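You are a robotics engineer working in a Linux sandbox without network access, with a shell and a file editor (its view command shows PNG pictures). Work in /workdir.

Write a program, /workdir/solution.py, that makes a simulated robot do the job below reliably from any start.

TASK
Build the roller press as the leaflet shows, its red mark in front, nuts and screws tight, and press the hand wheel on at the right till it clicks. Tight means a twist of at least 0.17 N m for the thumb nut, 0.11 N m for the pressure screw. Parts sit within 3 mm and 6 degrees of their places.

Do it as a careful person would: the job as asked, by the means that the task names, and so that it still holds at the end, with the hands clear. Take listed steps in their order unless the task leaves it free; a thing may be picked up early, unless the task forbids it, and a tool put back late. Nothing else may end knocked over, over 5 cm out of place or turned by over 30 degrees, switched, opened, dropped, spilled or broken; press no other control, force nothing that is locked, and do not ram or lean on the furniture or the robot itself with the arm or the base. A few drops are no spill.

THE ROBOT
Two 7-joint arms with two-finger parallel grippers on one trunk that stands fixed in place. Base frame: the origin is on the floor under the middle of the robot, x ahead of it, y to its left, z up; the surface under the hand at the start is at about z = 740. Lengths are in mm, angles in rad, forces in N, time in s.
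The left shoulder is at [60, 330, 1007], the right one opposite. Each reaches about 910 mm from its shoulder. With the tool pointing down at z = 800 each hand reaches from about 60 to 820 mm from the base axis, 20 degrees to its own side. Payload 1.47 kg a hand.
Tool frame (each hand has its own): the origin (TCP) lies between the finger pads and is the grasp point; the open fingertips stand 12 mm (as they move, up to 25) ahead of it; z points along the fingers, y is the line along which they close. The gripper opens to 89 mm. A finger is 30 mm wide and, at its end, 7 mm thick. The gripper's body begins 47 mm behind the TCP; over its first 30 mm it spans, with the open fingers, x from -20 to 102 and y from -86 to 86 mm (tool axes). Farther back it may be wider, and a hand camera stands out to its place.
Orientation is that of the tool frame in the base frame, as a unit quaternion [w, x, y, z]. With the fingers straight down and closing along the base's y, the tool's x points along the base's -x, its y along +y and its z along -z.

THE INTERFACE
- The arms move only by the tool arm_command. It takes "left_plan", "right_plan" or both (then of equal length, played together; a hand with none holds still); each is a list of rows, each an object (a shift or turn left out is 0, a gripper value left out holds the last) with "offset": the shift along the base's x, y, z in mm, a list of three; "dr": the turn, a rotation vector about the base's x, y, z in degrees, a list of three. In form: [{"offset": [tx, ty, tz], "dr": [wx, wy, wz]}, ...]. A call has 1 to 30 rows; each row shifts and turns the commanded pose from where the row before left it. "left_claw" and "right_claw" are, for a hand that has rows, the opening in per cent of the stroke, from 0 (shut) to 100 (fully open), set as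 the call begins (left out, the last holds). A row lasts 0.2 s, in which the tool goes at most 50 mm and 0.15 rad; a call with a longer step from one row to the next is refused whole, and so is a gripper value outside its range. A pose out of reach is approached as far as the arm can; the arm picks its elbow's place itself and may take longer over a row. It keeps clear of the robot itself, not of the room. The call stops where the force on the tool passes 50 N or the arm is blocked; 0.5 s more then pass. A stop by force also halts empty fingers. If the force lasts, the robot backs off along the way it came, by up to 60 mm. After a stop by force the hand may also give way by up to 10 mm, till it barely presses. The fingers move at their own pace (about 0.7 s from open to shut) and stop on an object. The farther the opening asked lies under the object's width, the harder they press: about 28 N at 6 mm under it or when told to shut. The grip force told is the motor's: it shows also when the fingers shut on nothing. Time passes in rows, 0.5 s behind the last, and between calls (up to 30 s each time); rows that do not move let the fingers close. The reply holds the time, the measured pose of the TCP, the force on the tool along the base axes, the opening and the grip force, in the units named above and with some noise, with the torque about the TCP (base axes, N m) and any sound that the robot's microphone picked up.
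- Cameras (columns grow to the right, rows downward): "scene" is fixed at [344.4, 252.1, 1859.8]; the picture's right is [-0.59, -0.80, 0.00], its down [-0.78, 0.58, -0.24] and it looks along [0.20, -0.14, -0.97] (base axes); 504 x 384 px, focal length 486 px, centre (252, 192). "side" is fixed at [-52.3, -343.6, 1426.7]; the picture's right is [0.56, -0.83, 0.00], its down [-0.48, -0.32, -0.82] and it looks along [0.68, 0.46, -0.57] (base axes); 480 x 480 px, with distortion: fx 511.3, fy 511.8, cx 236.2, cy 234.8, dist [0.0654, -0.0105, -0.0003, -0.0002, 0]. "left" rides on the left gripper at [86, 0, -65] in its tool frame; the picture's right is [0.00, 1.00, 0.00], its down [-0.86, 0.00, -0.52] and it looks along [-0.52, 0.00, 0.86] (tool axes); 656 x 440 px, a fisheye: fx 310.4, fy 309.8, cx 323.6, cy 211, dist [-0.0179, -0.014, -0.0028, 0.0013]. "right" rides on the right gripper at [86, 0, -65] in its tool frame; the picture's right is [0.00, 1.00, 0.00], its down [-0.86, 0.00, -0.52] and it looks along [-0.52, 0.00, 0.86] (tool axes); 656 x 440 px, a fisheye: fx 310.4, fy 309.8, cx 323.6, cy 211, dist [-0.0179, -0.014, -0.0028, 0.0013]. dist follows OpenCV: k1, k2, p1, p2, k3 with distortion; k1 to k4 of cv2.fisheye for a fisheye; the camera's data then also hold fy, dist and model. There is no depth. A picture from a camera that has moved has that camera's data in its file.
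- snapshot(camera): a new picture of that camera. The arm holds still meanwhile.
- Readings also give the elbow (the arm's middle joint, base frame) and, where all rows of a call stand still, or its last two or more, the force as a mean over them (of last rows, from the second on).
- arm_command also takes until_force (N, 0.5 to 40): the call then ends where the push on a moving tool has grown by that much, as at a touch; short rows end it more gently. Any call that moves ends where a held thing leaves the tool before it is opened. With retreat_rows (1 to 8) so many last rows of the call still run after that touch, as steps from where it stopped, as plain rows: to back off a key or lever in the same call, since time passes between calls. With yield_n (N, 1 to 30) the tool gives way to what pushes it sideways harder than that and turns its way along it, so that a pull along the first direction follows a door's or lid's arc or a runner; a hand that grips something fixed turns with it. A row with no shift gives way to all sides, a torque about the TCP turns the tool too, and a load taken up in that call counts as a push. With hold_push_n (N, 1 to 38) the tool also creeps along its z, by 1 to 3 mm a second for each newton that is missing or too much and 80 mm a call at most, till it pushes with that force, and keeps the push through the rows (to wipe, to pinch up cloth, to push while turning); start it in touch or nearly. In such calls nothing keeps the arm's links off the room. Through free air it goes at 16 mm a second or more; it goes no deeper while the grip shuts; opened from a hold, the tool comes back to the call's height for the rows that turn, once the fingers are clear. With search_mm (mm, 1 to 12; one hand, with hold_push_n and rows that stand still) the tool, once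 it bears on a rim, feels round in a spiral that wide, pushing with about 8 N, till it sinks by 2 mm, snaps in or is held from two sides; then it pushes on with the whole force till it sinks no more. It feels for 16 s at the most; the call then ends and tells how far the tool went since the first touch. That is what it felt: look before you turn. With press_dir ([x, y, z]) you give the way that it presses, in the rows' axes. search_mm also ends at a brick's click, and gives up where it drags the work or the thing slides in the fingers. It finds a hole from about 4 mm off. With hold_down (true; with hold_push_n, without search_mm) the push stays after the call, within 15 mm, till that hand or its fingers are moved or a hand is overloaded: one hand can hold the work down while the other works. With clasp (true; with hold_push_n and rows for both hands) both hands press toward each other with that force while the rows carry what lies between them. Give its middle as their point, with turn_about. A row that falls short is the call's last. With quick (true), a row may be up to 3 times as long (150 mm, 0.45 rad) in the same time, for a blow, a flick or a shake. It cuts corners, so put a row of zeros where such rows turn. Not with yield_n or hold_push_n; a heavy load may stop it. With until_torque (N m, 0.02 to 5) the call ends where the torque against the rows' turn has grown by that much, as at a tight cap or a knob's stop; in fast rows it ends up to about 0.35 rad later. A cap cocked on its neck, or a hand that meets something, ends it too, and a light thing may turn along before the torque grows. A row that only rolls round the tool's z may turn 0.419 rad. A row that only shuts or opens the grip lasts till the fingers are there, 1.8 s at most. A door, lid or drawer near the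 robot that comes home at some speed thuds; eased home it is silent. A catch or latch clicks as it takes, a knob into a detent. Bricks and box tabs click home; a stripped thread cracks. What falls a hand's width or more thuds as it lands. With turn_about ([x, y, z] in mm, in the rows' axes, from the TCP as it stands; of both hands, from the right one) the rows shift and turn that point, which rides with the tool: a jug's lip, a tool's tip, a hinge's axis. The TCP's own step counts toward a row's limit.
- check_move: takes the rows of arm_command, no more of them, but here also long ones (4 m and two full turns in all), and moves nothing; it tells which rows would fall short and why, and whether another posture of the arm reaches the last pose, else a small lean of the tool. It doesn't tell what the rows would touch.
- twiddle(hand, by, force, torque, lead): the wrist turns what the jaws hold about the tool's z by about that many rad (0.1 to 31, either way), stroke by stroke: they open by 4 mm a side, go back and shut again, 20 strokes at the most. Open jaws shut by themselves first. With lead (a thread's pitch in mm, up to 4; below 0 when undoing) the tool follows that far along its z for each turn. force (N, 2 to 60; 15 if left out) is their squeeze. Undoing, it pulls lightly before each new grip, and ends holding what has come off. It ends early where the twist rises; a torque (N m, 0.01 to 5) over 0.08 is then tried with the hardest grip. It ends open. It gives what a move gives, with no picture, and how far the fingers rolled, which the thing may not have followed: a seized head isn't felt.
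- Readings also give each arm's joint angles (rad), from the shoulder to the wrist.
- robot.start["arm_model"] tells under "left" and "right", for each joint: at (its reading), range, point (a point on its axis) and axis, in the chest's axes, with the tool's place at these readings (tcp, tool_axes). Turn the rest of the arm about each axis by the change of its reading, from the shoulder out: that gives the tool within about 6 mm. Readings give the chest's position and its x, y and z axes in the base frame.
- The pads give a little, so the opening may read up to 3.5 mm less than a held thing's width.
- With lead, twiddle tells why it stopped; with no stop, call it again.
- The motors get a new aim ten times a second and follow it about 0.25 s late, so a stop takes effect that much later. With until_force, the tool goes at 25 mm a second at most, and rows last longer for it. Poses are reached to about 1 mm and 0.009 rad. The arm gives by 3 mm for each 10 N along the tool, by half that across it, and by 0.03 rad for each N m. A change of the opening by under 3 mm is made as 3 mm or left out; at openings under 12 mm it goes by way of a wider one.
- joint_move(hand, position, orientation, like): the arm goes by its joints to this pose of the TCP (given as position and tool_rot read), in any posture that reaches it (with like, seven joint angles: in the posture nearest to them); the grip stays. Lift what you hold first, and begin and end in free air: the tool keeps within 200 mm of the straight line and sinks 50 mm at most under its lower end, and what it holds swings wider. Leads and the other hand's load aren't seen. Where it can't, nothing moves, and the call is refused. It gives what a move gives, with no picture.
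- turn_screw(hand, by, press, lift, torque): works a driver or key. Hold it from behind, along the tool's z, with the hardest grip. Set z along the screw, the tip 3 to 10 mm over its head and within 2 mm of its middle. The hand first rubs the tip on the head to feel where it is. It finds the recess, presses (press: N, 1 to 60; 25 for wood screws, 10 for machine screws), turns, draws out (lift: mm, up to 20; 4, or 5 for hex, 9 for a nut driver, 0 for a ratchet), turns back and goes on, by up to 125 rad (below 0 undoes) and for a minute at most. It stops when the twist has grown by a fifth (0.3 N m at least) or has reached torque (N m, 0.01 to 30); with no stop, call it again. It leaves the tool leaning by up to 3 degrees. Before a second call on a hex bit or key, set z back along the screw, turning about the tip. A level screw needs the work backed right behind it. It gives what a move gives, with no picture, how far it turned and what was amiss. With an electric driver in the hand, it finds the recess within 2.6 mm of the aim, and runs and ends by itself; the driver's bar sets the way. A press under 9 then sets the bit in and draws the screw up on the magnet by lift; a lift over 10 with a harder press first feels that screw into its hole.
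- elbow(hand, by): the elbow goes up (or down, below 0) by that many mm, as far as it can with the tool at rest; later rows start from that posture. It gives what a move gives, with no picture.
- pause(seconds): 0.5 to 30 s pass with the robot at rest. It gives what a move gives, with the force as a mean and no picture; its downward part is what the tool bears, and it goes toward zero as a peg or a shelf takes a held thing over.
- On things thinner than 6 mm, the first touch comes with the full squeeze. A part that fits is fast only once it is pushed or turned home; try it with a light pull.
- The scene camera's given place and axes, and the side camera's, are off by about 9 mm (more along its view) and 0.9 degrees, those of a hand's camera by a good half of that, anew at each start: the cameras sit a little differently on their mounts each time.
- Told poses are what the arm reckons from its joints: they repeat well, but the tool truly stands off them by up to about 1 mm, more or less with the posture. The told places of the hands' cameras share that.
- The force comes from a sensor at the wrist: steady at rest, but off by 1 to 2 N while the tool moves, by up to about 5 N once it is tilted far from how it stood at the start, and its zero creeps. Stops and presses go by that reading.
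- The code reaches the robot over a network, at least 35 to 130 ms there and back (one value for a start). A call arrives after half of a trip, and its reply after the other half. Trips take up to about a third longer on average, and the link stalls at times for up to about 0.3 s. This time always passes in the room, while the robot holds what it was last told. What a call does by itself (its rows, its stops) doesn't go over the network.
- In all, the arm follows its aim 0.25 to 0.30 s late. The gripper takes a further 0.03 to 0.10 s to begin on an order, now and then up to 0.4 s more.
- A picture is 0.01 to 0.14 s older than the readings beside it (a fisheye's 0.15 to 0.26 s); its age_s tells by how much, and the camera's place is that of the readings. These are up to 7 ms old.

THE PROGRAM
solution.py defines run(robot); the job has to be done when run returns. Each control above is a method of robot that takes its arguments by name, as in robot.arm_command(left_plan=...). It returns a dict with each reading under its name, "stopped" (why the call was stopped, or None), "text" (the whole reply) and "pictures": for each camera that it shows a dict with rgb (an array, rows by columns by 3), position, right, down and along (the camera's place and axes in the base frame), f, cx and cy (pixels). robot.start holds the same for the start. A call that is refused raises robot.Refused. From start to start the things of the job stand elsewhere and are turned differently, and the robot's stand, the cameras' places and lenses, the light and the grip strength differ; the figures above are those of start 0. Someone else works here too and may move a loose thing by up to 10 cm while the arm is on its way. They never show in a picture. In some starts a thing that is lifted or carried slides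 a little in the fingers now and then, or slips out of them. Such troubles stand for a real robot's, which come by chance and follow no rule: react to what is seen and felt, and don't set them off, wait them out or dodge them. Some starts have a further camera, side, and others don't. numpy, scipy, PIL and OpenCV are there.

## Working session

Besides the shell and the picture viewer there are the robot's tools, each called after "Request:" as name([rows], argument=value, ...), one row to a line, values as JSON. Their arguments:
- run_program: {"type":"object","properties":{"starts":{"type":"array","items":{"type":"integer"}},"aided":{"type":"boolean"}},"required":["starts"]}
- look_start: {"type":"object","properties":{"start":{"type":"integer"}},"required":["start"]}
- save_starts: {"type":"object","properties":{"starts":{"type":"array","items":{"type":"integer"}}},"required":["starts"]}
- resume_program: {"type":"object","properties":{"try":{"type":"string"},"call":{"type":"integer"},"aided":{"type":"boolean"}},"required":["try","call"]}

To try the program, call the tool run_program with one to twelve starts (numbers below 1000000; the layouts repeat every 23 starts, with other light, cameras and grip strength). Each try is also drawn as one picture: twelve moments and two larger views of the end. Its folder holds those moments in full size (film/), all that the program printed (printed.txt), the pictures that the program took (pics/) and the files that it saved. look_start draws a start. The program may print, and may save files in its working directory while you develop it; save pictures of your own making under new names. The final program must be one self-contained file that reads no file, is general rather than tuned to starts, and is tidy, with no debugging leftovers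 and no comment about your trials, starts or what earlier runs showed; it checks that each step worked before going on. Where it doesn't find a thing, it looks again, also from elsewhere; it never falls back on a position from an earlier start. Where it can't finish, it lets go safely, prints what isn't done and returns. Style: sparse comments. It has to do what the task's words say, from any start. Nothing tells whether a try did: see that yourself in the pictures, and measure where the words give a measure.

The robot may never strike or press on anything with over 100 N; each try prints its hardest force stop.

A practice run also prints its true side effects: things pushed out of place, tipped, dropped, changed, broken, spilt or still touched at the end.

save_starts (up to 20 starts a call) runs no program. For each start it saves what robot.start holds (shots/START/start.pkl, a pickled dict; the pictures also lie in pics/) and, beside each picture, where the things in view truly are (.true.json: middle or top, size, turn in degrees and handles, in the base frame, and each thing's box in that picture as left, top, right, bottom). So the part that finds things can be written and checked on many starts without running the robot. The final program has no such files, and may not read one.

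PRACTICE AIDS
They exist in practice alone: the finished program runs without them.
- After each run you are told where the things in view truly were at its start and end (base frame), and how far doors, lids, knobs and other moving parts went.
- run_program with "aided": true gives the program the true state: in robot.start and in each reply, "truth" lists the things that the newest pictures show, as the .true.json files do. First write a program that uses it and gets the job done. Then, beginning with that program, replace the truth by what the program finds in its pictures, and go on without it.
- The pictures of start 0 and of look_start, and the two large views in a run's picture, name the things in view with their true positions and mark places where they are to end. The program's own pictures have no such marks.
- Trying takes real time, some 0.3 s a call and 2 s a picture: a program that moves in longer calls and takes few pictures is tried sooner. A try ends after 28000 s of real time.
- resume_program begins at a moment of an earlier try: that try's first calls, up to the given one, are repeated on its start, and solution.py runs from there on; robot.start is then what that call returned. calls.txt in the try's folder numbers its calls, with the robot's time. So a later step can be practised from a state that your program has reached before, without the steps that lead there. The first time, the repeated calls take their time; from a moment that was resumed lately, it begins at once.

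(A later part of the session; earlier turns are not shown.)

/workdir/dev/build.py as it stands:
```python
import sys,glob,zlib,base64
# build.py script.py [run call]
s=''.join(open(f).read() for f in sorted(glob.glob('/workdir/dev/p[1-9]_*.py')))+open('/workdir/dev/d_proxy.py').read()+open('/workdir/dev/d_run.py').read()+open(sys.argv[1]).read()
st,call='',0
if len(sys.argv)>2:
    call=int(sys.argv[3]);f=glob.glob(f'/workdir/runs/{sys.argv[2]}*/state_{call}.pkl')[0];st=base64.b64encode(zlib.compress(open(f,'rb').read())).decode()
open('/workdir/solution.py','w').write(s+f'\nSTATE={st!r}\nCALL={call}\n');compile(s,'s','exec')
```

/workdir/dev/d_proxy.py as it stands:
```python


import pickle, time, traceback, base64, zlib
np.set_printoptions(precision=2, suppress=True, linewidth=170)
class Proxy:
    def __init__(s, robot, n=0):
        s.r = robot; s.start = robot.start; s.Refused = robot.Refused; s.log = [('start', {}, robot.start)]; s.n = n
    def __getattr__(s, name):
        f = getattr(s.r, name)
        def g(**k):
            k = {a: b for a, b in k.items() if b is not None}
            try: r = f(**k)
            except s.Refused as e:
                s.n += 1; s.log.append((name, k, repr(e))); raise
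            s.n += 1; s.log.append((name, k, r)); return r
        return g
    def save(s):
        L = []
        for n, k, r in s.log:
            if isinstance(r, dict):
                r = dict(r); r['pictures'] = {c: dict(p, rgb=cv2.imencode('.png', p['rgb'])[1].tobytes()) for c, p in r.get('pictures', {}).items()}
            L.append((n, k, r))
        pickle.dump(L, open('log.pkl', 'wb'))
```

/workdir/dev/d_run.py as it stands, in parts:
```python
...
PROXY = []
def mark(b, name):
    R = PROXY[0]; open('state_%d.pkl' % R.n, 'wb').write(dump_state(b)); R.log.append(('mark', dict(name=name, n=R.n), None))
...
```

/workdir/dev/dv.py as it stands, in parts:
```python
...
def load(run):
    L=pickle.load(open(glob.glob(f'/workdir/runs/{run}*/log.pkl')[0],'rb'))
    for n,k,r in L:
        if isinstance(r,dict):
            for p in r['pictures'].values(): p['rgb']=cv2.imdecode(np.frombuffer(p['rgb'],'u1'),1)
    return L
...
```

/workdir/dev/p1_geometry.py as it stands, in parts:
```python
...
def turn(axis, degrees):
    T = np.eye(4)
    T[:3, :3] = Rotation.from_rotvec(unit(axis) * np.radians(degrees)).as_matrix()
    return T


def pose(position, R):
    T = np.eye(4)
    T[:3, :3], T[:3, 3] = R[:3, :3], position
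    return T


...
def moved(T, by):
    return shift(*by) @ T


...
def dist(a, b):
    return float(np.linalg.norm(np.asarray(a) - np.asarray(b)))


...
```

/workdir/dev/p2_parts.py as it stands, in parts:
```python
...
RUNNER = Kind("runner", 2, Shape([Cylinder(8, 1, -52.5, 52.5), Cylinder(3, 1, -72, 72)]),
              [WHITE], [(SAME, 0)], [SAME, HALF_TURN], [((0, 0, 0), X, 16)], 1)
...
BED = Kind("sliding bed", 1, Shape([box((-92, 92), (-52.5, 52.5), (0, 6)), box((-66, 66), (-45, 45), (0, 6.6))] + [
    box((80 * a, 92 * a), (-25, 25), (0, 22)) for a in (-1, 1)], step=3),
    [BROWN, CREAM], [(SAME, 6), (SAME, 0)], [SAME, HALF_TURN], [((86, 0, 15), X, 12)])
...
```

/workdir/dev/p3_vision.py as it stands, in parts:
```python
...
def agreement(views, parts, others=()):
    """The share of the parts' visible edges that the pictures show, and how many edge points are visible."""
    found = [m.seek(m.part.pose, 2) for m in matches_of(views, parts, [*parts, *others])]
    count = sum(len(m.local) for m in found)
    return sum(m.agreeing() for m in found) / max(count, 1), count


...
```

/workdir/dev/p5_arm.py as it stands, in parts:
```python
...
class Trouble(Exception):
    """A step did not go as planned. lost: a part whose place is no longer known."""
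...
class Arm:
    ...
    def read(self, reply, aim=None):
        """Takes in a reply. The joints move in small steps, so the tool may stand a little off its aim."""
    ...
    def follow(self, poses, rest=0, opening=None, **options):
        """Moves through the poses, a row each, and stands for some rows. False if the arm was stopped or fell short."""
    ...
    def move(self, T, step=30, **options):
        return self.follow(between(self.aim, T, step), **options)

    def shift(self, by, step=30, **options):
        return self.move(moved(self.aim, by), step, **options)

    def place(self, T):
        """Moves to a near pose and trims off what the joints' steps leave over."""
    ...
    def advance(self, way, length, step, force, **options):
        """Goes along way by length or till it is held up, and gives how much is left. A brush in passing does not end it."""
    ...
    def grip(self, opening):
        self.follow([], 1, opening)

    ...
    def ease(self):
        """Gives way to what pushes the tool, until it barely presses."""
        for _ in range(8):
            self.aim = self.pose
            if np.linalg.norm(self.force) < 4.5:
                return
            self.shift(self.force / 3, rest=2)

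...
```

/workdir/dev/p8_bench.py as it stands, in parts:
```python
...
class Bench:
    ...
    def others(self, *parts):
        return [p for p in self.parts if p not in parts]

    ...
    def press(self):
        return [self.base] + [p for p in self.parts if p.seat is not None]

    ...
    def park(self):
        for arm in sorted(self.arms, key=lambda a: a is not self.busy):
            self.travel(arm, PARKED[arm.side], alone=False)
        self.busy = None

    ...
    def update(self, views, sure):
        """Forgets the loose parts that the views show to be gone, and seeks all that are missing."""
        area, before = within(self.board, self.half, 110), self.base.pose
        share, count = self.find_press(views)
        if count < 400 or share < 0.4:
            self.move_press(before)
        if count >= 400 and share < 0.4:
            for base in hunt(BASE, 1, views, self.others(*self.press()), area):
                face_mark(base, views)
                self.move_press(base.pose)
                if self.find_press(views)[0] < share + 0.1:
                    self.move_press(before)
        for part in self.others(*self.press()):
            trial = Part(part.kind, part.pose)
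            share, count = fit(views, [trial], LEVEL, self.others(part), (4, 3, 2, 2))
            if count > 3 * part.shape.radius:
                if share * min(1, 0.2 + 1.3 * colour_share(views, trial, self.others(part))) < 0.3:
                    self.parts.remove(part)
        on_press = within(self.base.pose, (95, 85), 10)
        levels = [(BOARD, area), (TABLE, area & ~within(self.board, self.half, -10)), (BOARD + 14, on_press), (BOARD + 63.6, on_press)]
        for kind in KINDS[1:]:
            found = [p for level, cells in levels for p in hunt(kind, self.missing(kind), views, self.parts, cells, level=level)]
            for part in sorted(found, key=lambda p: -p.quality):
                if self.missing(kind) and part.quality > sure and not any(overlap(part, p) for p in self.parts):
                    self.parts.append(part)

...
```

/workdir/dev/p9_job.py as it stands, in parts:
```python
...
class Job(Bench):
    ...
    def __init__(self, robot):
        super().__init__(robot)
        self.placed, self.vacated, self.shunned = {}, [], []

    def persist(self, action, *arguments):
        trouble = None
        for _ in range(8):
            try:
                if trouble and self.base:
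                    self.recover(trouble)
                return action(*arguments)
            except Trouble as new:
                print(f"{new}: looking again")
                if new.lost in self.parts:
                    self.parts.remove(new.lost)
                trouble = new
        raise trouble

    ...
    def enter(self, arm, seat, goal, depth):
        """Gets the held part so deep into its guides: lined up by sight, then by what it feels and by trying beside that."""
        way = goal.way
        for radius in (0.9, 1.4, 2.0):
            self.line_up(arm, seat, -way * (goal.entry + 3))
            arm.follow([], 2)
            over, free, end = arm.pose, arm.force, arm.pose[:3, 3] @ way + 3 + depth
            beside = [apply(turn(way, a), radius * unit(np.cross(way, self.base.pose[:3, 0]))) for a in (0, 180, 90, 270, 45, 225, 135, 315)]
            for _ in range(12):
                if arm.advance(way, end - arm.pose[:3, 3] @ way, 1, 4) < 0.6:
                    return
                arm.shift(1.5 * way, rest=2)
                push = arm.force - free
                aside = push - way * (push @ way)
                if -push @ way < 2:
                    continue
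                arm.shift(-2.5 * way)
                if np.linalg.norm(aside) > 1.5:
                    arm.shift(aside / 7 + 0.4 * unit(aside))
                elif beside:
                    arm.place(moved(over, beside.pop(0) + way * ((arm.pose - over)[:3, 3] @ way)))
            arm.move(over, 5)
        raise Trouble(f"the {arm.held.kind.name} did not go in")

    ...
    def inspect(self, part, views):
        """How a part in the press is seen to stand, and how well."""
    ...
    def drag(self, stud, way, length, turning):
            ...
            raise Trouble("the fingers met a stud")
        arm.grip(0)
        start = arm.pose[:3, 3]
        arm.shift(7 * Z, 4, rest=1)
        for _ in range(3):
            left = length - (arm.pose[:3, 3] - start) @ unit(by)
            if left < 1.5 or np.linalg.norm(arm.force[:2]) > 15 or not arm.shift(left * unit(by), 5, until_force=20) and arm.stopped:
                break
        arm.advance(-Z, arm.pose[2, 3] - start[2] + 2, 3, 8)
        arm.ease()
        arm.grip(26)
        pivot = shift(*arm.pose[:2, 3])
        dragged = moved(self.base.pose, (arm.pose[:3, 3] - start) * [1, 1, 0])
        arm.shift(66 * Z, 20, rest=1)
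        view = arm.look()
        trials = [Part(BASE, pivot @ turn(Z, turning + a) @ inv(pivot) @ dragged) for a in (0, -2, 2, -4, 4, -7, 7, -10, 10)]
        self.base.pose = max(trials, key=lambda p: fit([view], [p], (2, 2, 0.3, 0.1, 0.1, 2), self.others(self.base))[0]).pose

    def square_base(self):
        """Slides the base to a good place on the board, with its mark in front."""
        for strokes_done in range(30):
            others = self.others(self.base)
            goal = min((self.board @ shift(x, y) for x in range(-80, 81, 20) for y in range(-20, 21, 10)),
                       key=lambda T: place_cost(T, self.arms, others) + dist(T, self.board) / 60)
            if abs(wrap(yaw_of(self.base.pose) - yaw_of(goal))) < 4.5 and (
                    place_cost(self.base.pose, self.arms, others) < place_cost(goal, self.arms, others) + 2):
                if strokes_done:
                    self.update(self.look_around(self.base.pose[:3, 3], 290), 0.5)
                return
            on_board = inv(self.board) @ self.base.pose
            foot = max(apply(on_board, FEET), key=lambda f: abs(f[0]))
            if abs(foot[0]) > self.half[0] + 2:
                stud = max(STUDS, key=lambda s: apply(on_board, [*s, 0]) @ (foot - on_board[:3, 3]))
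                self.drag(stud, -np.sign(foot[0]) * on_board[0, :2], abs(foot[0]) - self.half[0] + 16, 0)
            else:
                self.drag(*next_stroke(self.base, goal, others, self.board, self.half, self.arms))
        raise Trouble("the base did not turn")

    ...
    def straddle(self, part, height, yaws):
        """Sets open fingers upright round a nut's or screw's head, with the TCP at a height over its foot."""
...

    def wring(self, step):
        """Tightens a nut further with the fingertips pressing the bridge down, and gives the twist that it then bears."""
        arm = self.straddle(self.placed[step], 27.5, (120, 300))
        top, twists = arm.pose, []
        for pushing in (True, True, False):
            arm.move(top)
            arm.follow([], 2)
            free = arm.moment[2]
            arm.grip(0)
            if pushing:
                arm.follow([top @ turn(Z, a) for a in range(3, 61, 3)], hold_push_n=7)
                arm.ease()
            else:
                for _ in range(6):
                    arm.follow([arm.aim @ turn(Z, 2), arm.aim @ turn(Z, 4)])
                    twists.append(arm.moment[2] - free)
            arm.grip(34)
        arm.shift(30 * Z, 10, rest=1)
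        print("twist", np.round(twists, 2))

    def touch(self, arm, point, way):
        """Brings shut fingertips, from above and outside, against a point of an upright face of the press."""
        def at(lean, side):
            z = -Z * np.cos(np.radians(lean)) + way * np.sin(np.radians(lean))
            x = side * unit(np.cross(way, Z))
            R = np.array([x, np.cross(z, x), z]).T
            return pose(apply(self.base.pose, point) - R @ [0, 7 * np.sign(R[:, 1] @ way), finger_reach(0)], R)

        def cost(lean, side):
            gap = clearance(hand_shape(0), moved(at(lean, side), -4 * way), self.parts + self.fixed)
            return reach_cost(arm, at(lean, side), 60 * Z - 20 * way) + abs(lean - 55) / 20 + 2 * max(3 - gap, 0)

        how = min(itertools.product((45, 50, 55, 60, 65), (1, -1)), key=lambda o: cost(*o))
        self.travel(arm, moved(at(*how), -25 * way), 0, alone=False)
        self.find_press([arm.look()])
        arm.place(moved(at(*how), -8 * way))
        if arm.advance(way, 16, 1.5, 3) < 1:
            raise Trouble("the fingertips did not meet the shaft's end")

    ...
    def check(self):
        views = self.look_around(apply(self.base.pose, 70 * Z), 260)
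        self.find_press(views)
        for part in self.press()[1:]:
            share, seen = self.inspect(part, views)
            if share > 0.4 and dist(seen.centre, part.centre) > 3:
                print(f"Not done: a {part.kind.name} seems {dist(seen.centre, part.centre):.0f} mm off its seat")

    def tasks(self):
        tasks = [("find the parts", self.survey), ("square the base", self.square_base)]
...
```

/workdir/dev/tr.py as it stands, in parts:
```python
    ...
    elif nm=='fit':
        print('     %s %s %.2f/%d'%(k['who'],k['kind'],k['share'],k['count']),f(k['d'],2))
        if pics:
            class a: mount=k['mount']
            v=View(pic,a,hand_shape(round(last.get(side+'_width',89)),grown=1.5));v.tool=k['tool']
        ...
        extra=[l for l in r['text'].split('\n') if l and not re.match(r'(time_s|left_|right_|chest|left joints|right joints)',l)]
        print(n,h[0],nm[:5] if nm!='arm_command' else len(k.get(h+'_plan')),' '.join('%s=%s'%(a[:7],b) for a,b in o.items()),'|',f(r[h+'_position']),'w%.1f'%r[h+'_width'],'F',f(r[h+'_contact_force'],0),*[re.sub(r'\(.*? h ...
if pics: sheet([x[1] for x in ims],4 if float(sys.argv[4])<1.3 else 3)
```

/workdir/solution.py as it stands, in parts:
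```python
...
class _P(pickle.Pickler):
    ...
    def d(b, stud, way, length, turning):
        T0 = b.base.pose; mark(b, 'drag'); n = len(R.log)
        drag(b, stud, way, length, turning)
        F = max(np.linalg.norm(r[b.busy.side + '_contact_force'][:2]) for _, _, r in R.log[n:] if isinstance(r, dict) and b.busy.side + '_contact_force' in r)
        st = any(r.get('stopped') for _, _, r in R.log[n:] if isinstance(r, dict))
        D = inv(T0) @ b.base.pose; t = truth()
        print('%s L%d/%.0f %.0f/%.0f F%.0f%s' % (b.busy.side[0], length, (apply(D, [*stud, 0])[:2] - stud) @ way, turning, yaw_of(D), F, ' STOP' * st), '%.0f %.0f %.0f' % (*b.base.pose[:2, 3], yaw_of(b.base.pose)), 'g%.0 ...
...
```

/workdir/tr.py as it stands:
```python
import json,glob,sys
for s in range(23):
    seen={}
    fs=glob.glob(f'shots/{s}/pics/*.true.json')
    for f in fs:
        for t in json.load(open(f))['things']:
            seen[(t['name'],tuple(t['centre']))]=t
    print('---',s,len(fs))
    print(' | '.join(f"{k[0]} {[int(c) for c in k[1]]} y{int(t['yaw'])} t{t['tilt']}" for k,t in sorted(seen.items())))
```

View /workdir/a.png

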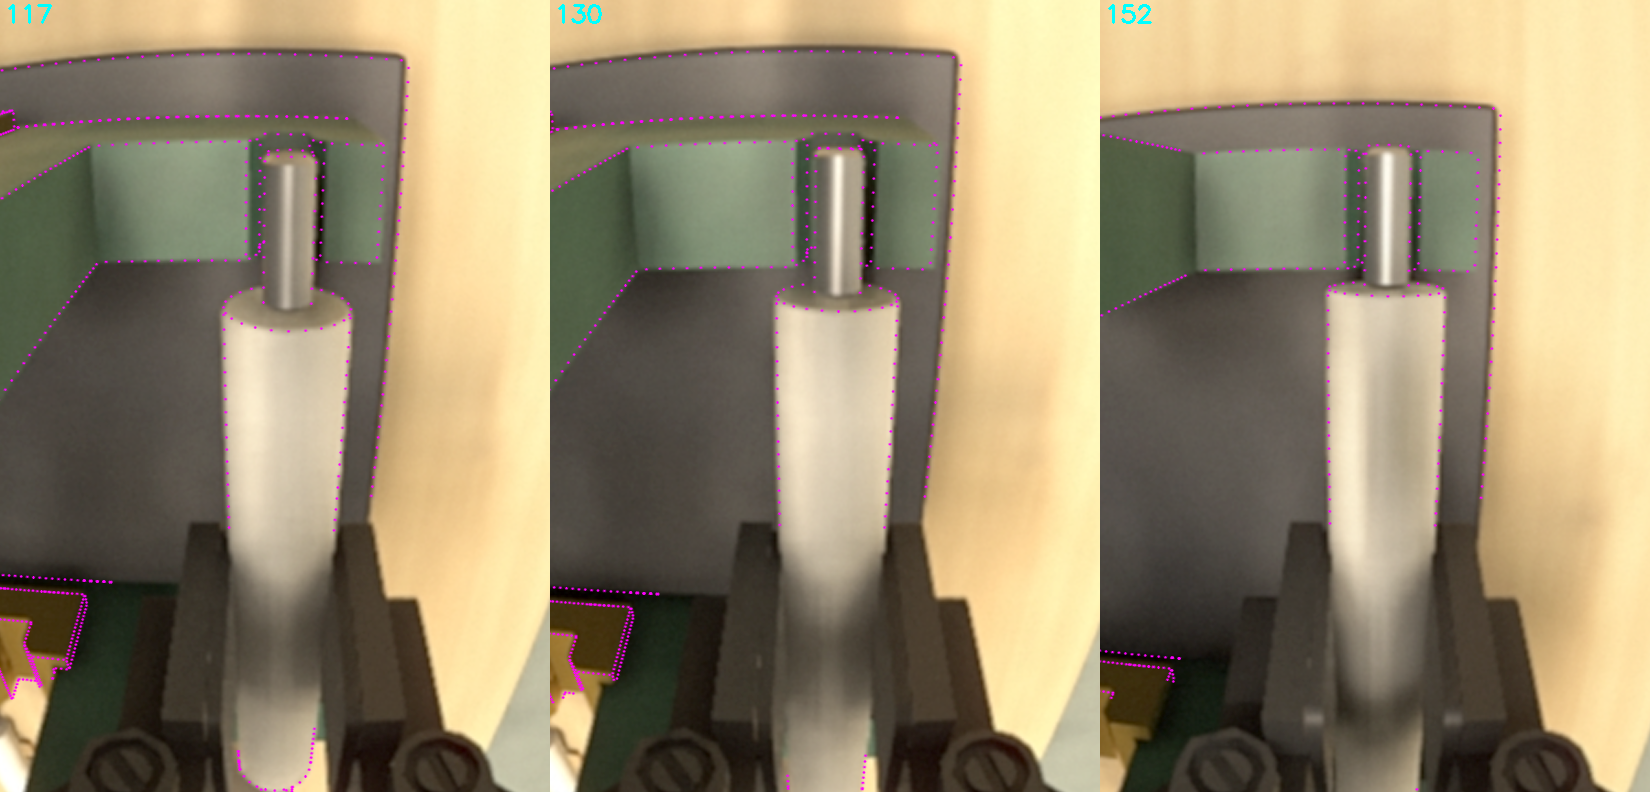

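```bash
cd /workdir/dev && sed -i "s/'F',f(r\[h+'_contact_force'\],0),/'F',f(r[h+'_contact_force'],0),*(['M',f(r[h+'_moment'],2)] if max(map(abs,r[h+'_moment']))>.05 else []),/" tr.py && python - <<'E'
s=open('/workdir/dev/tr.py').read()
s=s.replace("        print('     %s %s","        if (k['who'],pn)!=seen: print('     %s %s").replace("        if pics:\n            class","        seen=(k['who'],pn)\n        if pics:\n            class").replace("last={}","last={};seen=None;pn=0")
open('/workdir/dev/tr.py','w').write(s)
E
python tr.py 029_start0 120 128 | cut -c1-150; python tr.py 029_start0 186 276 | cut -c1-150
```

```text
120 l 2  | 681.9 173.0 829.7 w16.0 F -0 -0 -1 M 0.07 -0.04 0.00
121 l 11 until_f=4 | 682.1 173.1 827.2 w16.0 F -0 -0 0 row 7 
122 l 8 until_f=4 | 682.4 173.4 826.2 w16.0 F 0 -0 -0 M 0.08 -0.02 0.01 row 6 
123 l 7 until_f=4 | 682.6 173.0 826.2 w16.0 F -0 -0 0 M 0.00 -0.06 0.01 row 5 
124 l 3  | 682.3 173.4 826.1 w16.0 F 2 -1 2 M -0.09 -0.03 0.09
125 l 7 until_f=4 | 682.3 173.6 821.6 w16.0 F 0 -0 0 M 0.02 -0.07 0.04 row 7 
126 l 2 until_f=4 | 682.5 173.2 821.3 w16.0 F -0 -0 1 M -0.04 -0.06 0.00
127 l 1 until_f=8 yield_n=3 | 682.6 173.3 819.9 w16.0 F -3 1 6 M -0.13 -0.03 -0.01
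128 l 4 until_f=5 | 682.6 173.4 819.9 w16.0 F -0 0 1 M -0.02 -0.06 0.01 row 4 
186 l 4  | 561.8 -27.3 799.2 w16.0 F -1 -0 -1 M 0.06 -0.10 -0.01
187 l 16  | 542.4 178.4 912.5 w16.0 F -0 -0 -1 M 0.06 -0.06 0.00
     find_held runner 0.76/125 -0.39 0.23 -0.06 0.00 0.14 0.19
     find_press base 0.69/2010 0.25 -0.27 -0.26 0.03 -0.04 0.28
189 l 5  | 542.1 178.0 839.5 w16.0 F -0 -0 -1 M 0.06 -0.03 0.00
     find_held runner 0.78/125 -0.07 0.07 -0.03 -0.00 0.02 -0.09
     find_press base 0.66/1571 0.35 -0.44 0.33 0.00 0.04 0.02
191 l 1  | 542.6 177.9 830.8 w16.0 F -0 -0 -1
192 l 1  | 543.4 177.1 831.6 w16.0 F -0 -1 -1 M 0.08 -0.02 0.00
193 l 1  | 542.7 177.9 831.3 w16.0 F -0 -0 -1 M 0.08 -0.03 0.00
194 l 1  | 541.8 176.7 831.2 w16.0 F -0 -0 -1 M 0.06 -0.04 0.00
195 l 2  | 541.9 176.8 831.2 w16.0 F -0 -1 -1 M 0.09 -0.04 0.00
196 l 11 until_f=4 | 542.2 176.7 828.3 w16.0 F -0 -0 0 row 7 
197 l 8 until_f=4 | 542.3 176.6 827.8 w16.0 F -0 -0 -1 row 5 
198 l 3  | 542.4 176.6 827.8 w16.0 F -1 -0 2
199 l 1  | 541.8 176.8 828.2 w16.0 F 0 -1 -1 M 0.10 -0.01 0.00
200 l 1  | 542.1 176.7 828.5 w16.0 F 0 -1 -1 M 0.09 -0.01 0.00
201 l 1  | 541.3 175.8 828.3 w16.0 F 0 -0 -1 M 0.06 0.00 0.00
202 l 1  | 542.4 175.3 828.1 w16.0 F -0 -0 -1
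203 l 1  | 542.4 175.5 828.1 w16.0 F -0 -0 -1
204 l 7 until_f=4 | 541.9 176.1 827.5 w16.0 F -0 -0 -0 row 4 
205 l 7 until_f=4 | 542.0 176.0 827.1 w16.0 F -0 -1 -1 M 0.06 -0.06 0.00 row 4 
206 l 3  | 542.2 176.0 827.4 w16.0 F -1 0 3 M -0.11 0.00 -0.05
207 l 1  | 542.0 176.2 827.9 w16.0 F -0 -0 -0 M 0.07 -0.08 0.00
208 l 1  | 542.1 177.5 828.0 w16.0 F -0 -0 -1 M 0.06 -0.05 0.00
209 l 7 until_f=4 | 542.3 177.4 827.0 w16.0 F 0 -1 -0 row 5 
210 l 6 until_f=4 | 542.4 177.5 826.7 w16.0 F -0 -0 0 row 4 
211 l 3  | 542.4 177.5 826.6 w16.0 F -1 0 2
212 l 1  | 541.9 177.6 827.2 w16.0 F 0 -0 -1
213 l 1  | 540.6 177.4 828.1 w16.0 F 0 -0 0
214 l 1  | 541.1 176.7 827.4 w16.0 F 1 0 2 M -0.03 -0.07 0.06
215 l 7 until_f=4 | 542.1 176.1 822.2 w16.0 F 2 0 4 M -0.14 0.00 0.00
216 l 1 until_f=8 yield_n=3 | 542.2 176.2 820.9 w16.0 F -1 1 10
217 l 4 until_f=5 | 542.1 176.2 820.9 w16.0 F 3 -1 0 M 0.00 -0.07 -0.02 row 4 
218 l 3  | 540.6 176.6 833.9 w16.0 F -0 -0 -1 M 0.06 -0.03 -0.01
     find_held runner 0.49/126 0.16 0.01 0.03 0.00 -0.38 -0.01
     find_press base 0.63/1439 -0.17 0.16 -0.28 -0.08 -0.16 0.05
220 l 3  | 542.0 175.4 829.0 w16.0 F -0 -0 -0
221 l 1  | 542.6 174.4 828.9 w16.0 F -0 -0 -1 M 0.06 -0.05 -0.01
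     find_held runner 0.82/127 0.05 -0.01 -0.03 0.00 -0.04 -0.00
     find_press base 0.68/1284 0.15 0.08 -0.16 -0.03 0.01 0.07
223 l 1  | 541.7 175.4 829.5 w16.0 F -0 -0 -0 M 0.04 -0.08 -0.01
224 l 1  | 542.4 174.8 829.5 w16.0 F -0 -0 -1
225 l 2  | 542.3 174.9 829.5 w16.0 F -0 -0 -1
226 l 11 until_f=4 | 542.7 174.5 826.7 w16.0 F -1 -0 -1 M 0.05 -0.06 -0.03 row 6 
227 l 8 until_f=4 | 542.5 174.3 826.8 w16.0 F -1 -0 0 row 4 
228 l 3  | 542.8 174.6 826.6 w16.0 F -2 -0 2 M -0.14 0.03 -0.11
229 l 1  | 542.4 174.8 827.4 w16.0 F -0 -0 -1
230 l 1  | 542.4 174.6 827.6 w16.0 F -0 -0 -1
231 l 9 until_f=4 | 542.3 174.5 826.6 w16.0 F -1 -0 0 row 5 
232 l 8 until_f=4 | 542.3 174.6 826.2 w16.0 F 0 -0 -1 row 5 
233 l 3  | 542.2 174.4 825.8 w16.0 F -1 -0 2 M -0.07 0.02 -0.05
234 l 1  | 541.6 174.7 827.4 w16.0 F -0 -0 -1
235 l 1  | 541.7 174.6 827.5 w16.0 F -0 -0 -1
236 l 1  | 542.4 173.5 827.1 w16.0 F -0 -0 -0
237 l 1  | 542.4 173.6 826.9 w16.0 F -0 -0 -0
238 l 1  | 542.2 175.2 827.7 w16.0 F -0 -0 -0 M 0.02 -0.07 -0.01
239 l 9 until_f=4 | 541.8 174.1 825.6 w16.0 F -1 -0 0 row 6 
240 l 7 until_f=4 | 542.0 174.0 825.5 w16.0 F -0 -0 -1 M 0.04 -0.06 -0.01 row 5 
241 l 3  | 541.9 173.8 824.4 w16.0 F -2 0 3 M -0.09 0.02 -0.12
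242 l 5 until_f=4 | 542.1 173.9 820.8 w16.0 F -2 0 4 M -0.12 -0.05 -0.10
243 l 1 until_f=8 yield_n=3 | 542.0 174.0 819.2 w16.0 F -0 -0 0 M 0.06 -0.05 0.00 row 1 
244 l 1 until_f=8 yield_n=3 | 542.1 174.0 819.2 w16.0 F -3 1 6 M -0.05 -0.01 -0.09
245 l 4 until_f=5 | 542.0 174.0 819.2 w16.0 F -0 -0 0 M 0.06 -0.01 0.01 row 3 
246 l 3  | 542.4 173.7 832.1 w16.0 F -0 -0 -1 M 0.07 -0.03 -0.01
     find_held runner 0.50/127 -0.06 0.01 0.00 0.02 -0.44 -0.13
     find_press base 0.67/1342 -0.11 -0.06 0.20 0.00 0.01 0.04
248 l 3  | 543.5 172.7 827.0 w16.0 F -1 -0 -1 M 0.05 -0.11 -0.03
249 l 1  | 541.9 172.0 826.6 w16.0 F -0 -0 -1 M 0.02 -0.06 -0.02
250 l 1  | 543.1 172.5 826.4 w16.0 F -0 -0 -0
251 l 1  | 543.1 172.3 826.6 w16.0 F -0 -0 -0
     find_held runner 0.78/120 0.04 -0.01 -0.03 0.00 -0.16 -0.01
     find_press base 0.70/810 0.05 0.46 0.28 -0.03 0.02 0.12
253 l 1  | 542.4 172.9 826.4 w16.0 F -0 -0 -1
254 l 2  | 542.4 173.0 826.5 w16.0 F -0 -0 -1
255 l 11 until_f=4 | 542.1 172.6 824.7 w16.0 F -1 -0 -0 M 0.07 -0.02 -0.04 row 6 
256 l 9 until_f=4 | 542.3 172.7 824.2 w16.0 F 0 -0 -1 M 0.08 0.00 0.00 row 5 
257 l 3  | 542.3 172.8 823.5 w16.0 F -1 -1 1
258 l 8 until_f=4 | 542.2 172.9 822.3 w16.0 F -1 -0 0 row 5 
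259 l 6 until_f=4 | 542.3 172.6 822.0 w16.0 F -0 -1 -1 M 0.08 -0.07 -0.02 row 4 
260 l 3  | 542.3 172.6 821.8 w16.0 F -1 0 2 M -0.02 -0.08 -0.06
261 l 1  | 541.9 172.6 822.3 w16.0 F -1 -1 -1 M 0.09 -0.09 -0.02
262 l 1  | 543.1 171.6 823.1 w16.0 F -1 -1 -0 M 0.03 -0.08 -0.05
263 l 1  | 542.3 172.1 822.2 w16.0 F -0 -1 0
264 l 6 until_f=4 | 541.9 172.5 821.5 w16.0 F 0 -1 -1 M 0.12 0.00 -0.01 row 5 
265 l 6 until_f=4 | 542.2 172.2 821.2 w16.0 F -0 -0 0 M 0.08 0.02 -0.02 row 3 
266 l 3  | 542.2 172.1 821.0 w16.0 F -0 -0 2
267 l 1  | 542.3 172.6 821.9 w16.0 F -0 -1 -1 M 0.09 -0.03 -0.01
268 l 1  | 542.3 174.0 821.0 w16.0 F -0 -0 -1 M 0.06 -0.07 -0.02
269 l 5 until_f=4 | 542.5 173.8 817.4 w16.0 F -0 -1 -0 M 0.10 -0.07 -0.02
270 l 1 until_f=8 yield_n=3 | 542.6 173.8 814.0 w16.0 F -0 -0 -0 M 0.02 -0.07 -0.02
271 l 4 until_f=5 | 542.6 173.7 812.6 w16.0 F -1 -1 1 M 0.17 -0.06 -0.03 row 4 
272 l 4 until_f=5 | 542.6 173.6 810.8 w16.0 F -0 -0 1 M 0.21 -0.06 -0.02 row 4 
273 l 2 until_f=5 | 542.6 173.5 810.5 w16.0 F -0 -0 -0 M 0.06 -0.03 -0.01 row 2 
274 l 1 claw=25.9 | 542.3 174.9 810.6 w22.8 F 0 -1 -0 M 0.10 0.03 0.00
275 l 4  | 542.9 167.5 837.5 w22.8 F -0 -1 -0 M 0.10 -0.04 -0.02
     find_press base 0.65/965 -0.32 0.23 -0.03 0.07 -0.10 0.12
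     inspect runner 0.74/180 -0.53 0.54 0.50 -0.88 0.01 0.00
== 8 fit a bed roller @ 276
```

```bash
cd /workdir/dev && cat ../runs/029_start0/printed.txt; python tr.py 029_start0 456 466 | cut -c1-420; python tr.py 029_start0 562 589 | cut -c1-150;  python tr.py 029_start0 704 717 | cut -c1-420; python tr.py 029_start0 751 758 | cut -c1-420
```

```text
twist [0.19 0.26 0.3  0.27 0.26 0.34]
twist [0.15 0.2  0.36 0.26 0.31 0.26]
twist [0.2  0.26 0.14 0.16 0.22 0.22]
twist [0.16 0.12 0.25 0.19 0.2  0.23]
Not done: a bed roller seems 10 mm off its seat
real 4470 calls 832
     find_press base 0.65/1724 -0.04 -0.04 0.05 0.01 -0.01 -0.05
     inspect thumb nut 0.76/118 -0.22 0.55 0.00 -0.12 -0.56 0.00
== 16 screw a thumb nut down @ 456
457 l 1  | 641.8 238.0 937.0 w28.7 F -0 -1 -0 M 0.10 -0.02 -0.01
458 l 9 claw=37.9 | 642.6 237.3 924.9 w34.0 F -0 -0 0 M 0.06 -0.04 -0.01
     find_press base 0.69/1726 0.24 -0.06 0.13 -0.00 -0.00 -0.10
460 l 2  | 643.0 238.2 911.0 w34.0 F -0 -0 0 M 0.06 -0.04 0.00
461 l 4 until_f=6 | 643.1 237.6 895.3 w34.0 F -0 -0 0 M 0.06 -0.04 0.00
462 l twidd by=31.0 lead=1 torque=0.2 force=30 | 642.7 238.3 892.6 w32.8 F -0 -0 0 fingers rolled: 19.024 strokes: 7
463 l twidd by=31.0 lead=1 torque=0.2 force=30 | 643.4 238.1 890.7 w32.8 F -0 -1 0 M 0.11 -0.05 0.00 fingers rolled: 15.708 strokes: 6
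464 l twidd by=22.0 lead=1 torque=0.2 force=30 | 642.7 237.9 891.0 w32.8 F -0 -1 0 M 0.11 -0.03 0.00 fingers rolled: 7.4 strokes: 5 stopped: the twist at the wrist rose to the torque asked for
465 l 5  | 643.2 238.0 920.6 w32.8 F -0 -0 -0 M 0.07 -0.05 -0.01
     find_press base 0.60/934 -0.66 0.67 0.55 -0.13 -0.02 0.03
     inspect thumb nut 0.65/119 0.50 0.15 -0.02 -0.57 -0.20 -0.00
== 17 fit a thumb nut @ 466
     find_press base 0.66/1995 -0.07 0.86 0.37 -0.00 0.01 -0.04
     inspect thumb nut 0.70/118 -0.03 -0.18 -0.21 -0.14 -0.15 0.00
== 23 tighten a thumb nut @ 562
563 l 9 claw=37.9 | 642.2 239.2 918.1 w32.8 F -0 -0 0
     find_press base 0.61/1502 -0.46 -1.26 0.13 -0.03 -0.06 -0.17
565 l 2  | 641.8 238.0 904.7 w32.8 F -0 -0 0 M 0.06 -0.06 0.00
566 l 4 until_f=6 | 641.9 238.0 888.8 w32.8 F -0 -0 0
567 l 1  | 641.9 238.0 889.0 w32.8 F -0 -0 0 M 0.03 -0.08 0.00
568 l 2  | 641.9 238.0 889.0 w32.8 F -0 -0 0 M 0.02 -0.06 0.00
569 l 1 claw=0.0 | 642.7 238.4 889.3 w21.9 F 4 0 0 M -0.05 -0.11 0.08
570 l 20 hold_pu=7 | 641.5 235.9 886.8 w21.9 F -3 -2 8 M 0.06 0.09 0.32
571 l 3  | 641.5 235.9 886.8 w21.9 F 0 -2 4 M 0.01 -0.03 0.26
572 l 1 claw=38.3 | 641.4 236.0 886.9 w33.7 F -0 -0 -0 M 0.04 -0.06 0.00
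573 l 9  | 640.9 239.2 887.0 w33.7 F -0 -0 -0 M 0.05 -0.08 0.00
574 l 2  | 640.8 239.0 887.0 w33.7 F -0 -0 -0 M 0.05 -0.08 -0.01
575 l 1 claw=0.0 | 641.9 239.9 887.2 w21.9 F 2 1 0 M 0.01 0.04 -0.07
576 l 20 hold_pu=7 | 640.8 234.9 886.9 w21.6 F -2 -3 8 M 0.04 0.21 0.33
577 l 3  | 640.8 234.9 886.9 w21.6 F 1 -2 3 M 0.01 0.07 0.24
578 l 1 claw=38.3 | 640.2 235.8 885.5 w34.0 F -1 -2 4
579 l 9  | 641.5 240.4 886.7 w33.7 F -0 0 0
580 l 2  | 641.5 240.3 886.5 w33.7 F -0 -0 0 M 0.03 -0.08 -0.01
581 l 1 claw=0.0 | 641.8 240.5 886.9 w21.6 F 2 1 0 M 0.02 0.02 0.08
582 l 2  | 641.8 240.7 886.9 w21.9 F 2 1 0 M 0.07 -0.13 0.18
583 l 2  | 641.8 240.9 887.0 w21.9 F 2 2 -0 M 0.04 -0.13 0.25
584 l 2  | 642.0 240.9 886.9 w21.9 F 3 2 -0 M 0.05 -0.02 0.29
585 l 2  | 642.2 240.6 886.9 w21.6 F 3 1 -0 M 0.09 0.00 0.26
586 l 2  | 642.4 240.3 886.9 w21.9 F 3 1 0 M 0.05 -0.02 0.25
587 l 2  | 642.5 240.4 886.9 w21.9 F 5 1 -0 M 0.00 0.07 0.33
588 l 1 claw=38.3 | 642.5 240.2 887.0 w33.7 F -0 -0 -0
589 l 5  | 641.5 239.7 917.2 w33.7 F -0 -1 -0 M 0.08 -0.06 0.00
== 24 tighten a thumb nut @ 589
     find_press base 0.65/1809 0.13 -0.30 0.04 0.00 0.01 -0.03
     inspect pressure screw 0.80/115 0.07 0.57 -0.57 -0.06 -0.19 -0.00
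== 28 screw a pressure screw down @ 704
705 l 1  | 613.9 238.0 948.4 w35.2 F 0 -0 -1
706 l 6 claw=44.0 | 613.7 238.1 945.0 w39.3 F 0 -0 0
     find_press base 0.66/1891 -0.12 0.32 0.04 -0.02 0.00 -0.01
708 l 2  | 613.7 238.1 930.4 w39.3 F 0 -0 -0
709 l 1  | 613.6 237.8 931.8 w39.3 F 0 -0 -0
710 l 1  | 613.1 239.2 930.5 w39.3 F 0 -0 -0
711 l 1  | 614.3 238.5 931.6 w39.3 F -0 -0 -0
712 l 5 until_f=6 | 614.0 238.9 914.8 w39.3 F 0 -0 -0
713 l twidd by=31.0 lead=1 torque=0.2 force=30 | 614.5 239.1 912.8 w41.7 F 0 0 -0 fingers rolled: 18.675 strokes: 7
714 l twidd by=31.0 lead=1 torque=0.2 force=30 | 614.3 239.0 911.7 w41.7 F -0 -0 0 M 0.06 -0.03 -0.01 fingers rolled: 15.708 strokes: 6
715 l twidd by=31.0 lead=1 torque=0.2 force=30 | 614.1 239.2 911.9 w41.7 F 0 -0 0 fingers rolled: 3.281 strokes: 4 stopped: the twist at the wrist rose to the torque asked for
716 l 5  | 613.9 239.6 941.8 w41.7 F 0 -0 -0
     find_press base 0.65/1984 -0.02 -0.39 0.14 0.02 -0.04 -0.05
     inspect pressure screw 0.80/100 0.07 0.40 0.46 -0.41 -0.02 0.00
== 29 fit a pressure screw @ 717
     find_press base 0.62/2166 0.02 0.07 -0.30 0.04 -0.03 0.02
     inspect pressure screw 0.74/105 0.14 -0.00 0.53 -0.21 0.09 0.00
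== 31 tighten a pressure screw @ 751
752 l 8 claw=44.0 | 610.6 112.8 937.4 w38.8 F 0 -0 -0
     find_press base 0.63/2423 -0.23 0.00 0.23 -0.01 0.05 -0.01
754 l 2  | 610.6 113.3 924.0 w38.8 F 0 -0 -0 M 0.06 0.04 -0.01
755 l 5 until_f=6 | 611.3 113.8 907.2 w38.4 F 0 -0 0 M 0.06 0.04 -0.01
756 l twidd by=25.1 lead=1 torque=0.2 force=30 | 611.1 113.8 908.3 w41.7 F 0 -0 0 fingers rolled: 0.017 strokes: 2 stopped: the twist at the wrist rose to the torque asked for
757 l 5  | 610.4 113.9 938.3 w41.7 F 0 -1 -0 M 0.07 0.01 -0.01
     find_press base 0.61/2222 0.26 0.05 -0.06 0.02 -0.03 0.02
     inspect pressure screw 0.80/100 -0.09 -0.09 0.37 -0.32 0.15 0.00
== 32 tighten a pressure screw @ 758
```

```bash
cd /workdir/dev && python - <<'E'
from dv import *
L=load('029_start0');on=False
for n,k,r in L:
    if n=='mark': on=k['name'].startswith('35')
    if on and n=='fit': print('%s %.2f/%d/%.1f'%(k['kind'][:7],k['share'],k['count'],k['d'][2]),end='  ')
E
```

```text
base 0.60/6699/-0.7  cheek 0.65/575/0.1  cheek 0.58/607/-2.7  cheek 0.41/690/-1.7  cheek 0.36/837/-3.2  cheek 0.27/1015/0.4  cheek 0.59/585/-0.4  cheek 0.48/594/-2.4  cheek 0.47/712/-0.9  cheek 0.40/798/-3.4  cheek 0.28/950/-0.2  sliding 0.78/1103/-0.2  sliding 0.77/1103/-4.8  sliding 0.75/1104/-9.4  sliding 0.71/1104/-13.9  sliding 0.24/1114/-0.7  drive r 0.66/461/-1.2  drive r 0.58/468/-3.6  drive r 0.36/478/-2.6  drive r 0.25/482/-1.3  drive r 0.23/509/-0.3  bed rol 0.00/0/0.0  bed rol 0.00/0/0.0  bed rol 0.94/7/0.0  bed rol 0.92/13/0.0  bed rol 0.64/19/-0.0  runner 0.71/101/0.0  runner 0.61/107/-0.7  runner 0.51/200/-0.5  runner 0.25/423/-0.4  runner 0.31/472/-0.5  runner 0.59/90/0.0  runner 0.46/122/-0.3  runner 0.41/221/-0.3  runner 0.29/424/-0.0  runner 0.38/457/-1.0  bridge 0.72/253/-0.1  bridge 0.59/273/-1.5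  bridge 0.34/269/-0.1  bridge 0.33/475/-1.0  bridge 0.20/474/-2.0  bridge 0.63/286/-0.2  bridge 0.53/313/-2.4  bridge 0.34/284/-0.3  bridge 0.32/488/-0.5  bridge 0.25/503/-1.2  hand wh 0.70/568/-1.1  hand wh 0.63/574/-4.6  hand wh 0.39/580/-1.6  hand wh 0.37/624/-1.2  hand wh 0.24/692/-0.1  bearing 0.00/0/0.0  bearing 0.00/0/0.0  bearing 0.00/0/0.0  bearing 0.16/21/0.1  bearing 0.37/46/0.1  bearing 0.00/0/0.0  bearing 0.00/0/0.0  bearing 0.09/7/-0.0  bearing 0.28/43/-0.0  bearing 0.28/87/0.0  bearing 0.70/312/-0.1  bearing 0.59/326/-0.7  bearing 0.54/342/-0.3  bearing 0.39/392/2.5  bearing 0.41/506/0.7  bearing 0.58/310/-0.2  bearing 0.36/319/0.7  bearing 0.41/344/0.5  bearing 0.30/370/1.4  bearing 0.35/516/1.5  pressur 0.79/258/0.4  pressur 0.74/259/-3.5  pressur 0.27/280/1.4  pressur 0.27/286/-0.6  pressur 0.20/300/-1.3  pressur 0.68/284/0.4  pressur 0.63/283/-3.0  pressur 0.29/295/-0.4  pressur 0.30/301/-0.3  pressur 0.19/309/-2.0  thumb n 0.70/327/0.1  thumb n 0.66/328/-3.2  thumb n 0.33/329/1.3  thumb n 0.32/328/-0.8  thumb n 0.21/328/-1.7  thumb n 0.71/310/0.1  thumb n 0.67/311/-3.4  thumb n 0.28/320/-2.2  thumb n 0.31/325/-0.5  thumb n 0.22/329/-1.8  thumb n 0.73/301/0.2  thumb n 0.68/303/-3.0  thumb n 0.35/318/-0.1  thumb n 0.33/320/-0.2  thumb n 0.24/323/-1.6  thumb n 0.73/303/0.1  thumb n 0.66/307/-3.0  thumb n 0.35/313/0.9  thumb n 0.38/320/-0.6  thumb n 0.24/322/-1.7  
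```

```bash
cd /workdir/dev && python - <<'E'
s=open('p9_job.py').read()
def rep(a,b):
    global s
    assert s.count(a)==1,(s.count(a),a)
    s=s.replace(a,b)
rep('''        way = goal.way
        for radius in (0.9, 1.4, 2.0):''','''        way, across = goal.way, self.base.pose[:3, 1]
        for radius in (0.9, 1.4, 2.0):''')
rep('''            over, free, end = arm.pose, arm.force, arm.pose[:3, 3] @ way + 3 + depth
''','''            over, free, idle, end = arm.pose, arm.force, arm.moment, arm.pose[:3, 3] @ way + 3 + depth
''')
rep('''                if arm.advance(way, end - arm.pose[:3, 3] @ way, 1, 4) < 0.6:
                    return
                arm.shift(1.5 * way, rest=2)
                push = arm.force - free
                aside = push - way * (push @ way)
                if -push @ way < 2:
                    continue
                arm.shift(-2.5 * way)
                if np.linalg.norm(aside) > 1.5:
''','''                if arm.advance(way, end - arm.pose[:3, 3] @ way, 1, 4) < 0.6 and (free - arm.force) @ way < 3:
                    return
                arm.shift(1.5 * way, rest=2)
                push = arm.force - free
                if -push @ way < 2:
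                    continue
                aside, lever = push - way * (push @ way), 1000 * np.cross(push, arm.moment - idle) @ across / (push @ push)
                arm.shift(-2.5 * way)
                if arm.held.kind in (RUNNER, BED) and abs(lever) > 25:
                    arm.place(moved(arm.pose, -1.3 * np.sign(lever) * across))
                elif np.linalg.norm(aside) > 1.5:
''')
rep('''        for part in self.press()[1:]:
            share, seen = self.inspect(part, views)
            if share > 0.4 and dist(seen.centre, part.centre) > 3:
                print(f"Not done: a {part.kind.name} seems {dist(seen.centre, part.centre):.0f} mm off its seat")
''','''        for part in self.press()[1:]:
            if agreement(views, [part], self.parts)[1] > 80:
                share, seen = self.inspect(part, views)
                if share < 0.3 or dist(seen.centre, part.centre) > 3:
                    self.doubts.append(f"a {part.kind.name} does not look seated")
''')
rep("self.placed, self.vacated, self.shunned = {}, [], []","self.placed, self.vacated, self.shunned, self.doubts = {}, [], [], []")
a=s.index('    def wring(');b=s.index('    def touch(')
s=s[:a]+'''    def wring(self, step):
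        """Tightens a nut further, with the fingertips pressing the bridge down, until it bears the twist asked for."""
        arm = self.straddle(self.placed[step], 27.5, (120, 300))
        top, borne = arm.pose, 0
        for pushing in (True, True, False) * 3:
            arm.move(top)
            arm.follow([], 2)
            idle, twists = arm.moment[2], []
            arm.grip(0)
            if pushing:
                arm.follow([top @ turn(Z, a) for a in range(3, 61, 3)], hold_push_n=7)
                arm.ease()
            else:
                for _ in range(6):
                    arm.follow([arm.aim @ turn(Z, 2), arm.aim @ turn(Z, 4)])
                    twists.append(arm.moment[2] - idle)
                borne = np.mean(twists[1:])
            arm.grip(34)
            if borne > 0.2:
                break
        arm.shift(30 * Z, 10, rest=1)
        print("twist %.2f" % borne)
        if borne < 0.17:
            self.doubts.append(f"a thumb nut could be tried with {borne:.2f} N m only")

'''+s[b:]
rep("< 4.5 and (","< 3 and (")
rep('''        arm.advance(-Z, arm.pose[2, 3] - start[2] + 2, 3, 8)
''','''        arm.advance(-Z, arm.pose[2, 3] - start[2] + 2, 3, 8)
        stuck = dist(arm.pose[:2, 3], start[:2]) < length / 3
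''')
rep('''(2, 2, 0.3, 0.1, 0.1, 2), self.others(self.base))[0]).pose
''','''(2, 2, 0.3, 0.1, 0.1, 2), self.others(self.base))[0]).pose
        if stuck:
            raise Trouble("the base did not slide")
''')
open('p9_job.py','w').write(s)
s=open('p8_bench.py').read()
rep('''                    self.parts.remove(part)
''','''                    self.parts.remove(part)
                elif share > 0.55:
                    part.pose = trial.pose
''')
open('p8_bench.py','w').write(s)
E
cat > s1.py <<'E'
STOP = 99
def script(b, R):
    tasks = b.tasks()
    for i in range(getattr(b, 'done', 0), min(STOP, len(tasks))):
        b.done = i; mark(b, '%d %s' % (i, tasks[i][0])); b.persist(*tasks[i][1:])
    b.done = i + 1; mark(b, 'end'); b.park(); print(b.doubts)
E
sed -i 's/print(f"{new}: looking again")/print(f"{new}: looking again")/' p9_job.py
cat >> d_run.py <<'E'
_print = print
def print(*a, **k):
    _print('@%d' % (PROXY[0].n if PROXY else 0), *a, **k)
E
python build.py s1.py
```

```text
(no output)
```

Request:
run_program(starts=[1,2,3,4,7,10,11,13,14,16,17,20], aided=true)

```text
start 1: the simulator could not run this start; take another

start 2: the simulator could not run this start; take another

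start 3: the simulator could not run this start; take another

start 4: the simulator could not run this start; take another

start 7: the simulator could not run this start; take another

start 10: the simulator could not run this start; take another

start 11: the simulator could not run this start; take another

start 13: the simulator could not run this start; take another

start 14: the simulator could not run this start; take another

start 16: the simulator could not run this start; take another

start 17: the simulator could not run this start; take another

start 20: the simulator could not run this start; take another
```

```bash
ls -lat /workdir/runs | head -8; ls -la /workdir/runs/036* 2>/dev/null | head -30; df -h /workdir | tail -1; du -sh /workdir/runs; cd /workdir && python -c "
import runpy;d=runpy.run_path('solution.py');print('loads',d['run'])"
```

```text
total 232
drwxr-xr-x  4 agent agent 4096 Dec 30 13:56 036_start13
drwxr-xr-x  4 agent agent 4096 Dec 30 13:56 036_start2
drwxr-xr-x  4 agent agent 4096 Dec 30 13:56 036_start20
drwxr-xr-x  4 agent agent 4096 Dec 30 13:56 036_start1
drwxr-xr-x 58 agent agent 4096 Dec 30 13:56 .
drwxr-xr-x  4 agent agent 4096 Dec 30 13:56 036_start16
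drwxr-xr-x  4 agent agent 4096 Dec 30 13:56 036_start4
/workdir/runs/036_start1:
total 116
drwxr-xr-x  4 agent agent  4096 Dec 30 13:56 .
drwxr-xr-x 58 agent agent  4096 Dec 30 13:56 ..
drwxr-xr-x  2 agent agent  4096 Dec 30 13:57 .link
drwxr-xr-x  2 agent agent  4096 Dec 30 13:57 pics
-rw-r--r--  1 agent agent     0 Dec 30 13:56 printed.txt
-rw-r--r--  1 agent agent 93945 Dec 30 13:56 solution.py
-rw-r--r--  1 agent agent  7115 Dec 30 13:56 state_0.pkl

/workdir/runs/036_start10:
total 116
drwxr-xr-x  4 agent agent  4096 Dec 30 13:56 .
drwxr-xr-x 58 agent agent  4096 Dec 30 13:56 ..
drwxr-xr-x  2 agent agent  4096 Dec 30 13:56 .link
drwxr-xr-x  2 agent agent  4096 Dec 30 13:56 pics
-rw-r--r--  1 agent agent     0 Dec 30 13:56 printed.txt
-rw-r--r--  1 agent agent 93945 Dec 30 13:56 solution.py
-rw-r--r--  1 agent agent  7120 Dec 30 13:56 state_0.pkl

/workdir/runs/036_start11:
total 116
drwxr-xr-x  4 agent agent  4096 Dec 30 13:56 .
drwxr-xr-x 58 agent agent  4096 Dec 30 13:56 ..
drwxr-xr-x  2 agent agent  4096 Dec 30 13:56 .link
drwxr-xr-x  2 agent agent  4096 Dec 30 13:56 pics
-rw-r--r--  1 agent agent     0 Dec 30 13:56 printed.txt
-rw-r--r--  1 agent agent 93945 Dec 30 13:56 solution.py
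-rw-r--r--  1 agent agent  7105 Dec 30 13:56 state_0.pkl

/dev/vda        252G  3.6G   78G   5% /
1.6G	/workdir/runs
loads <function run at 0x7f41d4544180>
```

```bash
cd /workdir/runs; for d in 036_*; do echo -n "$d: $(ls $d/pics | wc -l) "; done; echo; ls -la --time-style=full-iso 036_start1/pics 036_start1/.link | tail -12; free -m; nproc; ps aux --sort=-%mem | head -6 | cut -c1-160
```

```text
036_start1: 26 036_start10: 26 036_start11: 26 036_start13: 26 036_start14: 26 036_start16: 26 036_start17: 26 036_start2: 26 036_start20: 26 036_start3: 26 036_start4: 26 036_start7: 26 
-rw-r--r-- 1 agent agent    274 1970-01-01 00:00:00.000000000 +0000 015_left.json
-rw-r--r-- 1 agent agent 424385 1970-01-01 00:00:00.000000000 +0000 015_left.png
-rw-r--r-- 1 agent agent    273 1970-01-01 00:00:00.000000000 +0000 019_left.json
-rw-r--r-- 1 agent agent 406552 1970-01-01 00:00:00.000000000 +0000 019_left.png
-rw-r--r-- 1 agent agent    274 1970-01-01 00:00:00.000000000 +0000 023_right.json
-rw-r--r-- 1 agent agent 339692 1970-01-01 00:00:00.000000000 +0000 023_right.png
-rw-r--r-- 1 agent agent    276 1970-01-01 00:00:00.000000000 +0000 026_right.json
-rw-r--r-- 1 agent agent 357405 1970-01-01 00:00:00.000000000 +0000 026_right.png
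-rw-r--r-- 1 agent agent    274 1970-01-01 00:00:00.000000000 +0000 029_right.json
-rw-r--r-- 1 agent agent 356344 1970-01-01 00:00:00.000000000 +0000 029_right.png
-rw-r--r-- 1 agent agent    273 1970-01-01 00:00:00.000000000 +0000 033_right.json
-rw-r--r-- 1 agent agent 331443 1970-01-01 00:00:00.000000000 +0000 033_right.png
               total        used        free      shared  buff/cache   available
Mem:            3984         358        3522          13         325        3625
Swap:              0           0           0
2
USER       PID %CPU %MEM    VSZ   RSS TTY      STAT START   TIME COMMAND
root         1  0.3  0.3  65996 13728 ?        S<Ll 03:21   2:06 /process_api --firecracker-init --addr 0.0.0.0:2024 --max-ws-buffer-size 32768 --block-local-co
agent    13956  0.0  0.1   7112  4208 ?        R    14:09   0:00 ps aux --sort=-%mem
agent      434  0.0  0.0   6224  3716 ?        Ss   03:21   0:00 bash /dev/fd/3
agent    13913  0.0  0.0   6224  3452 ?        S    14:09   0:00 bash /dev/fd/3
```

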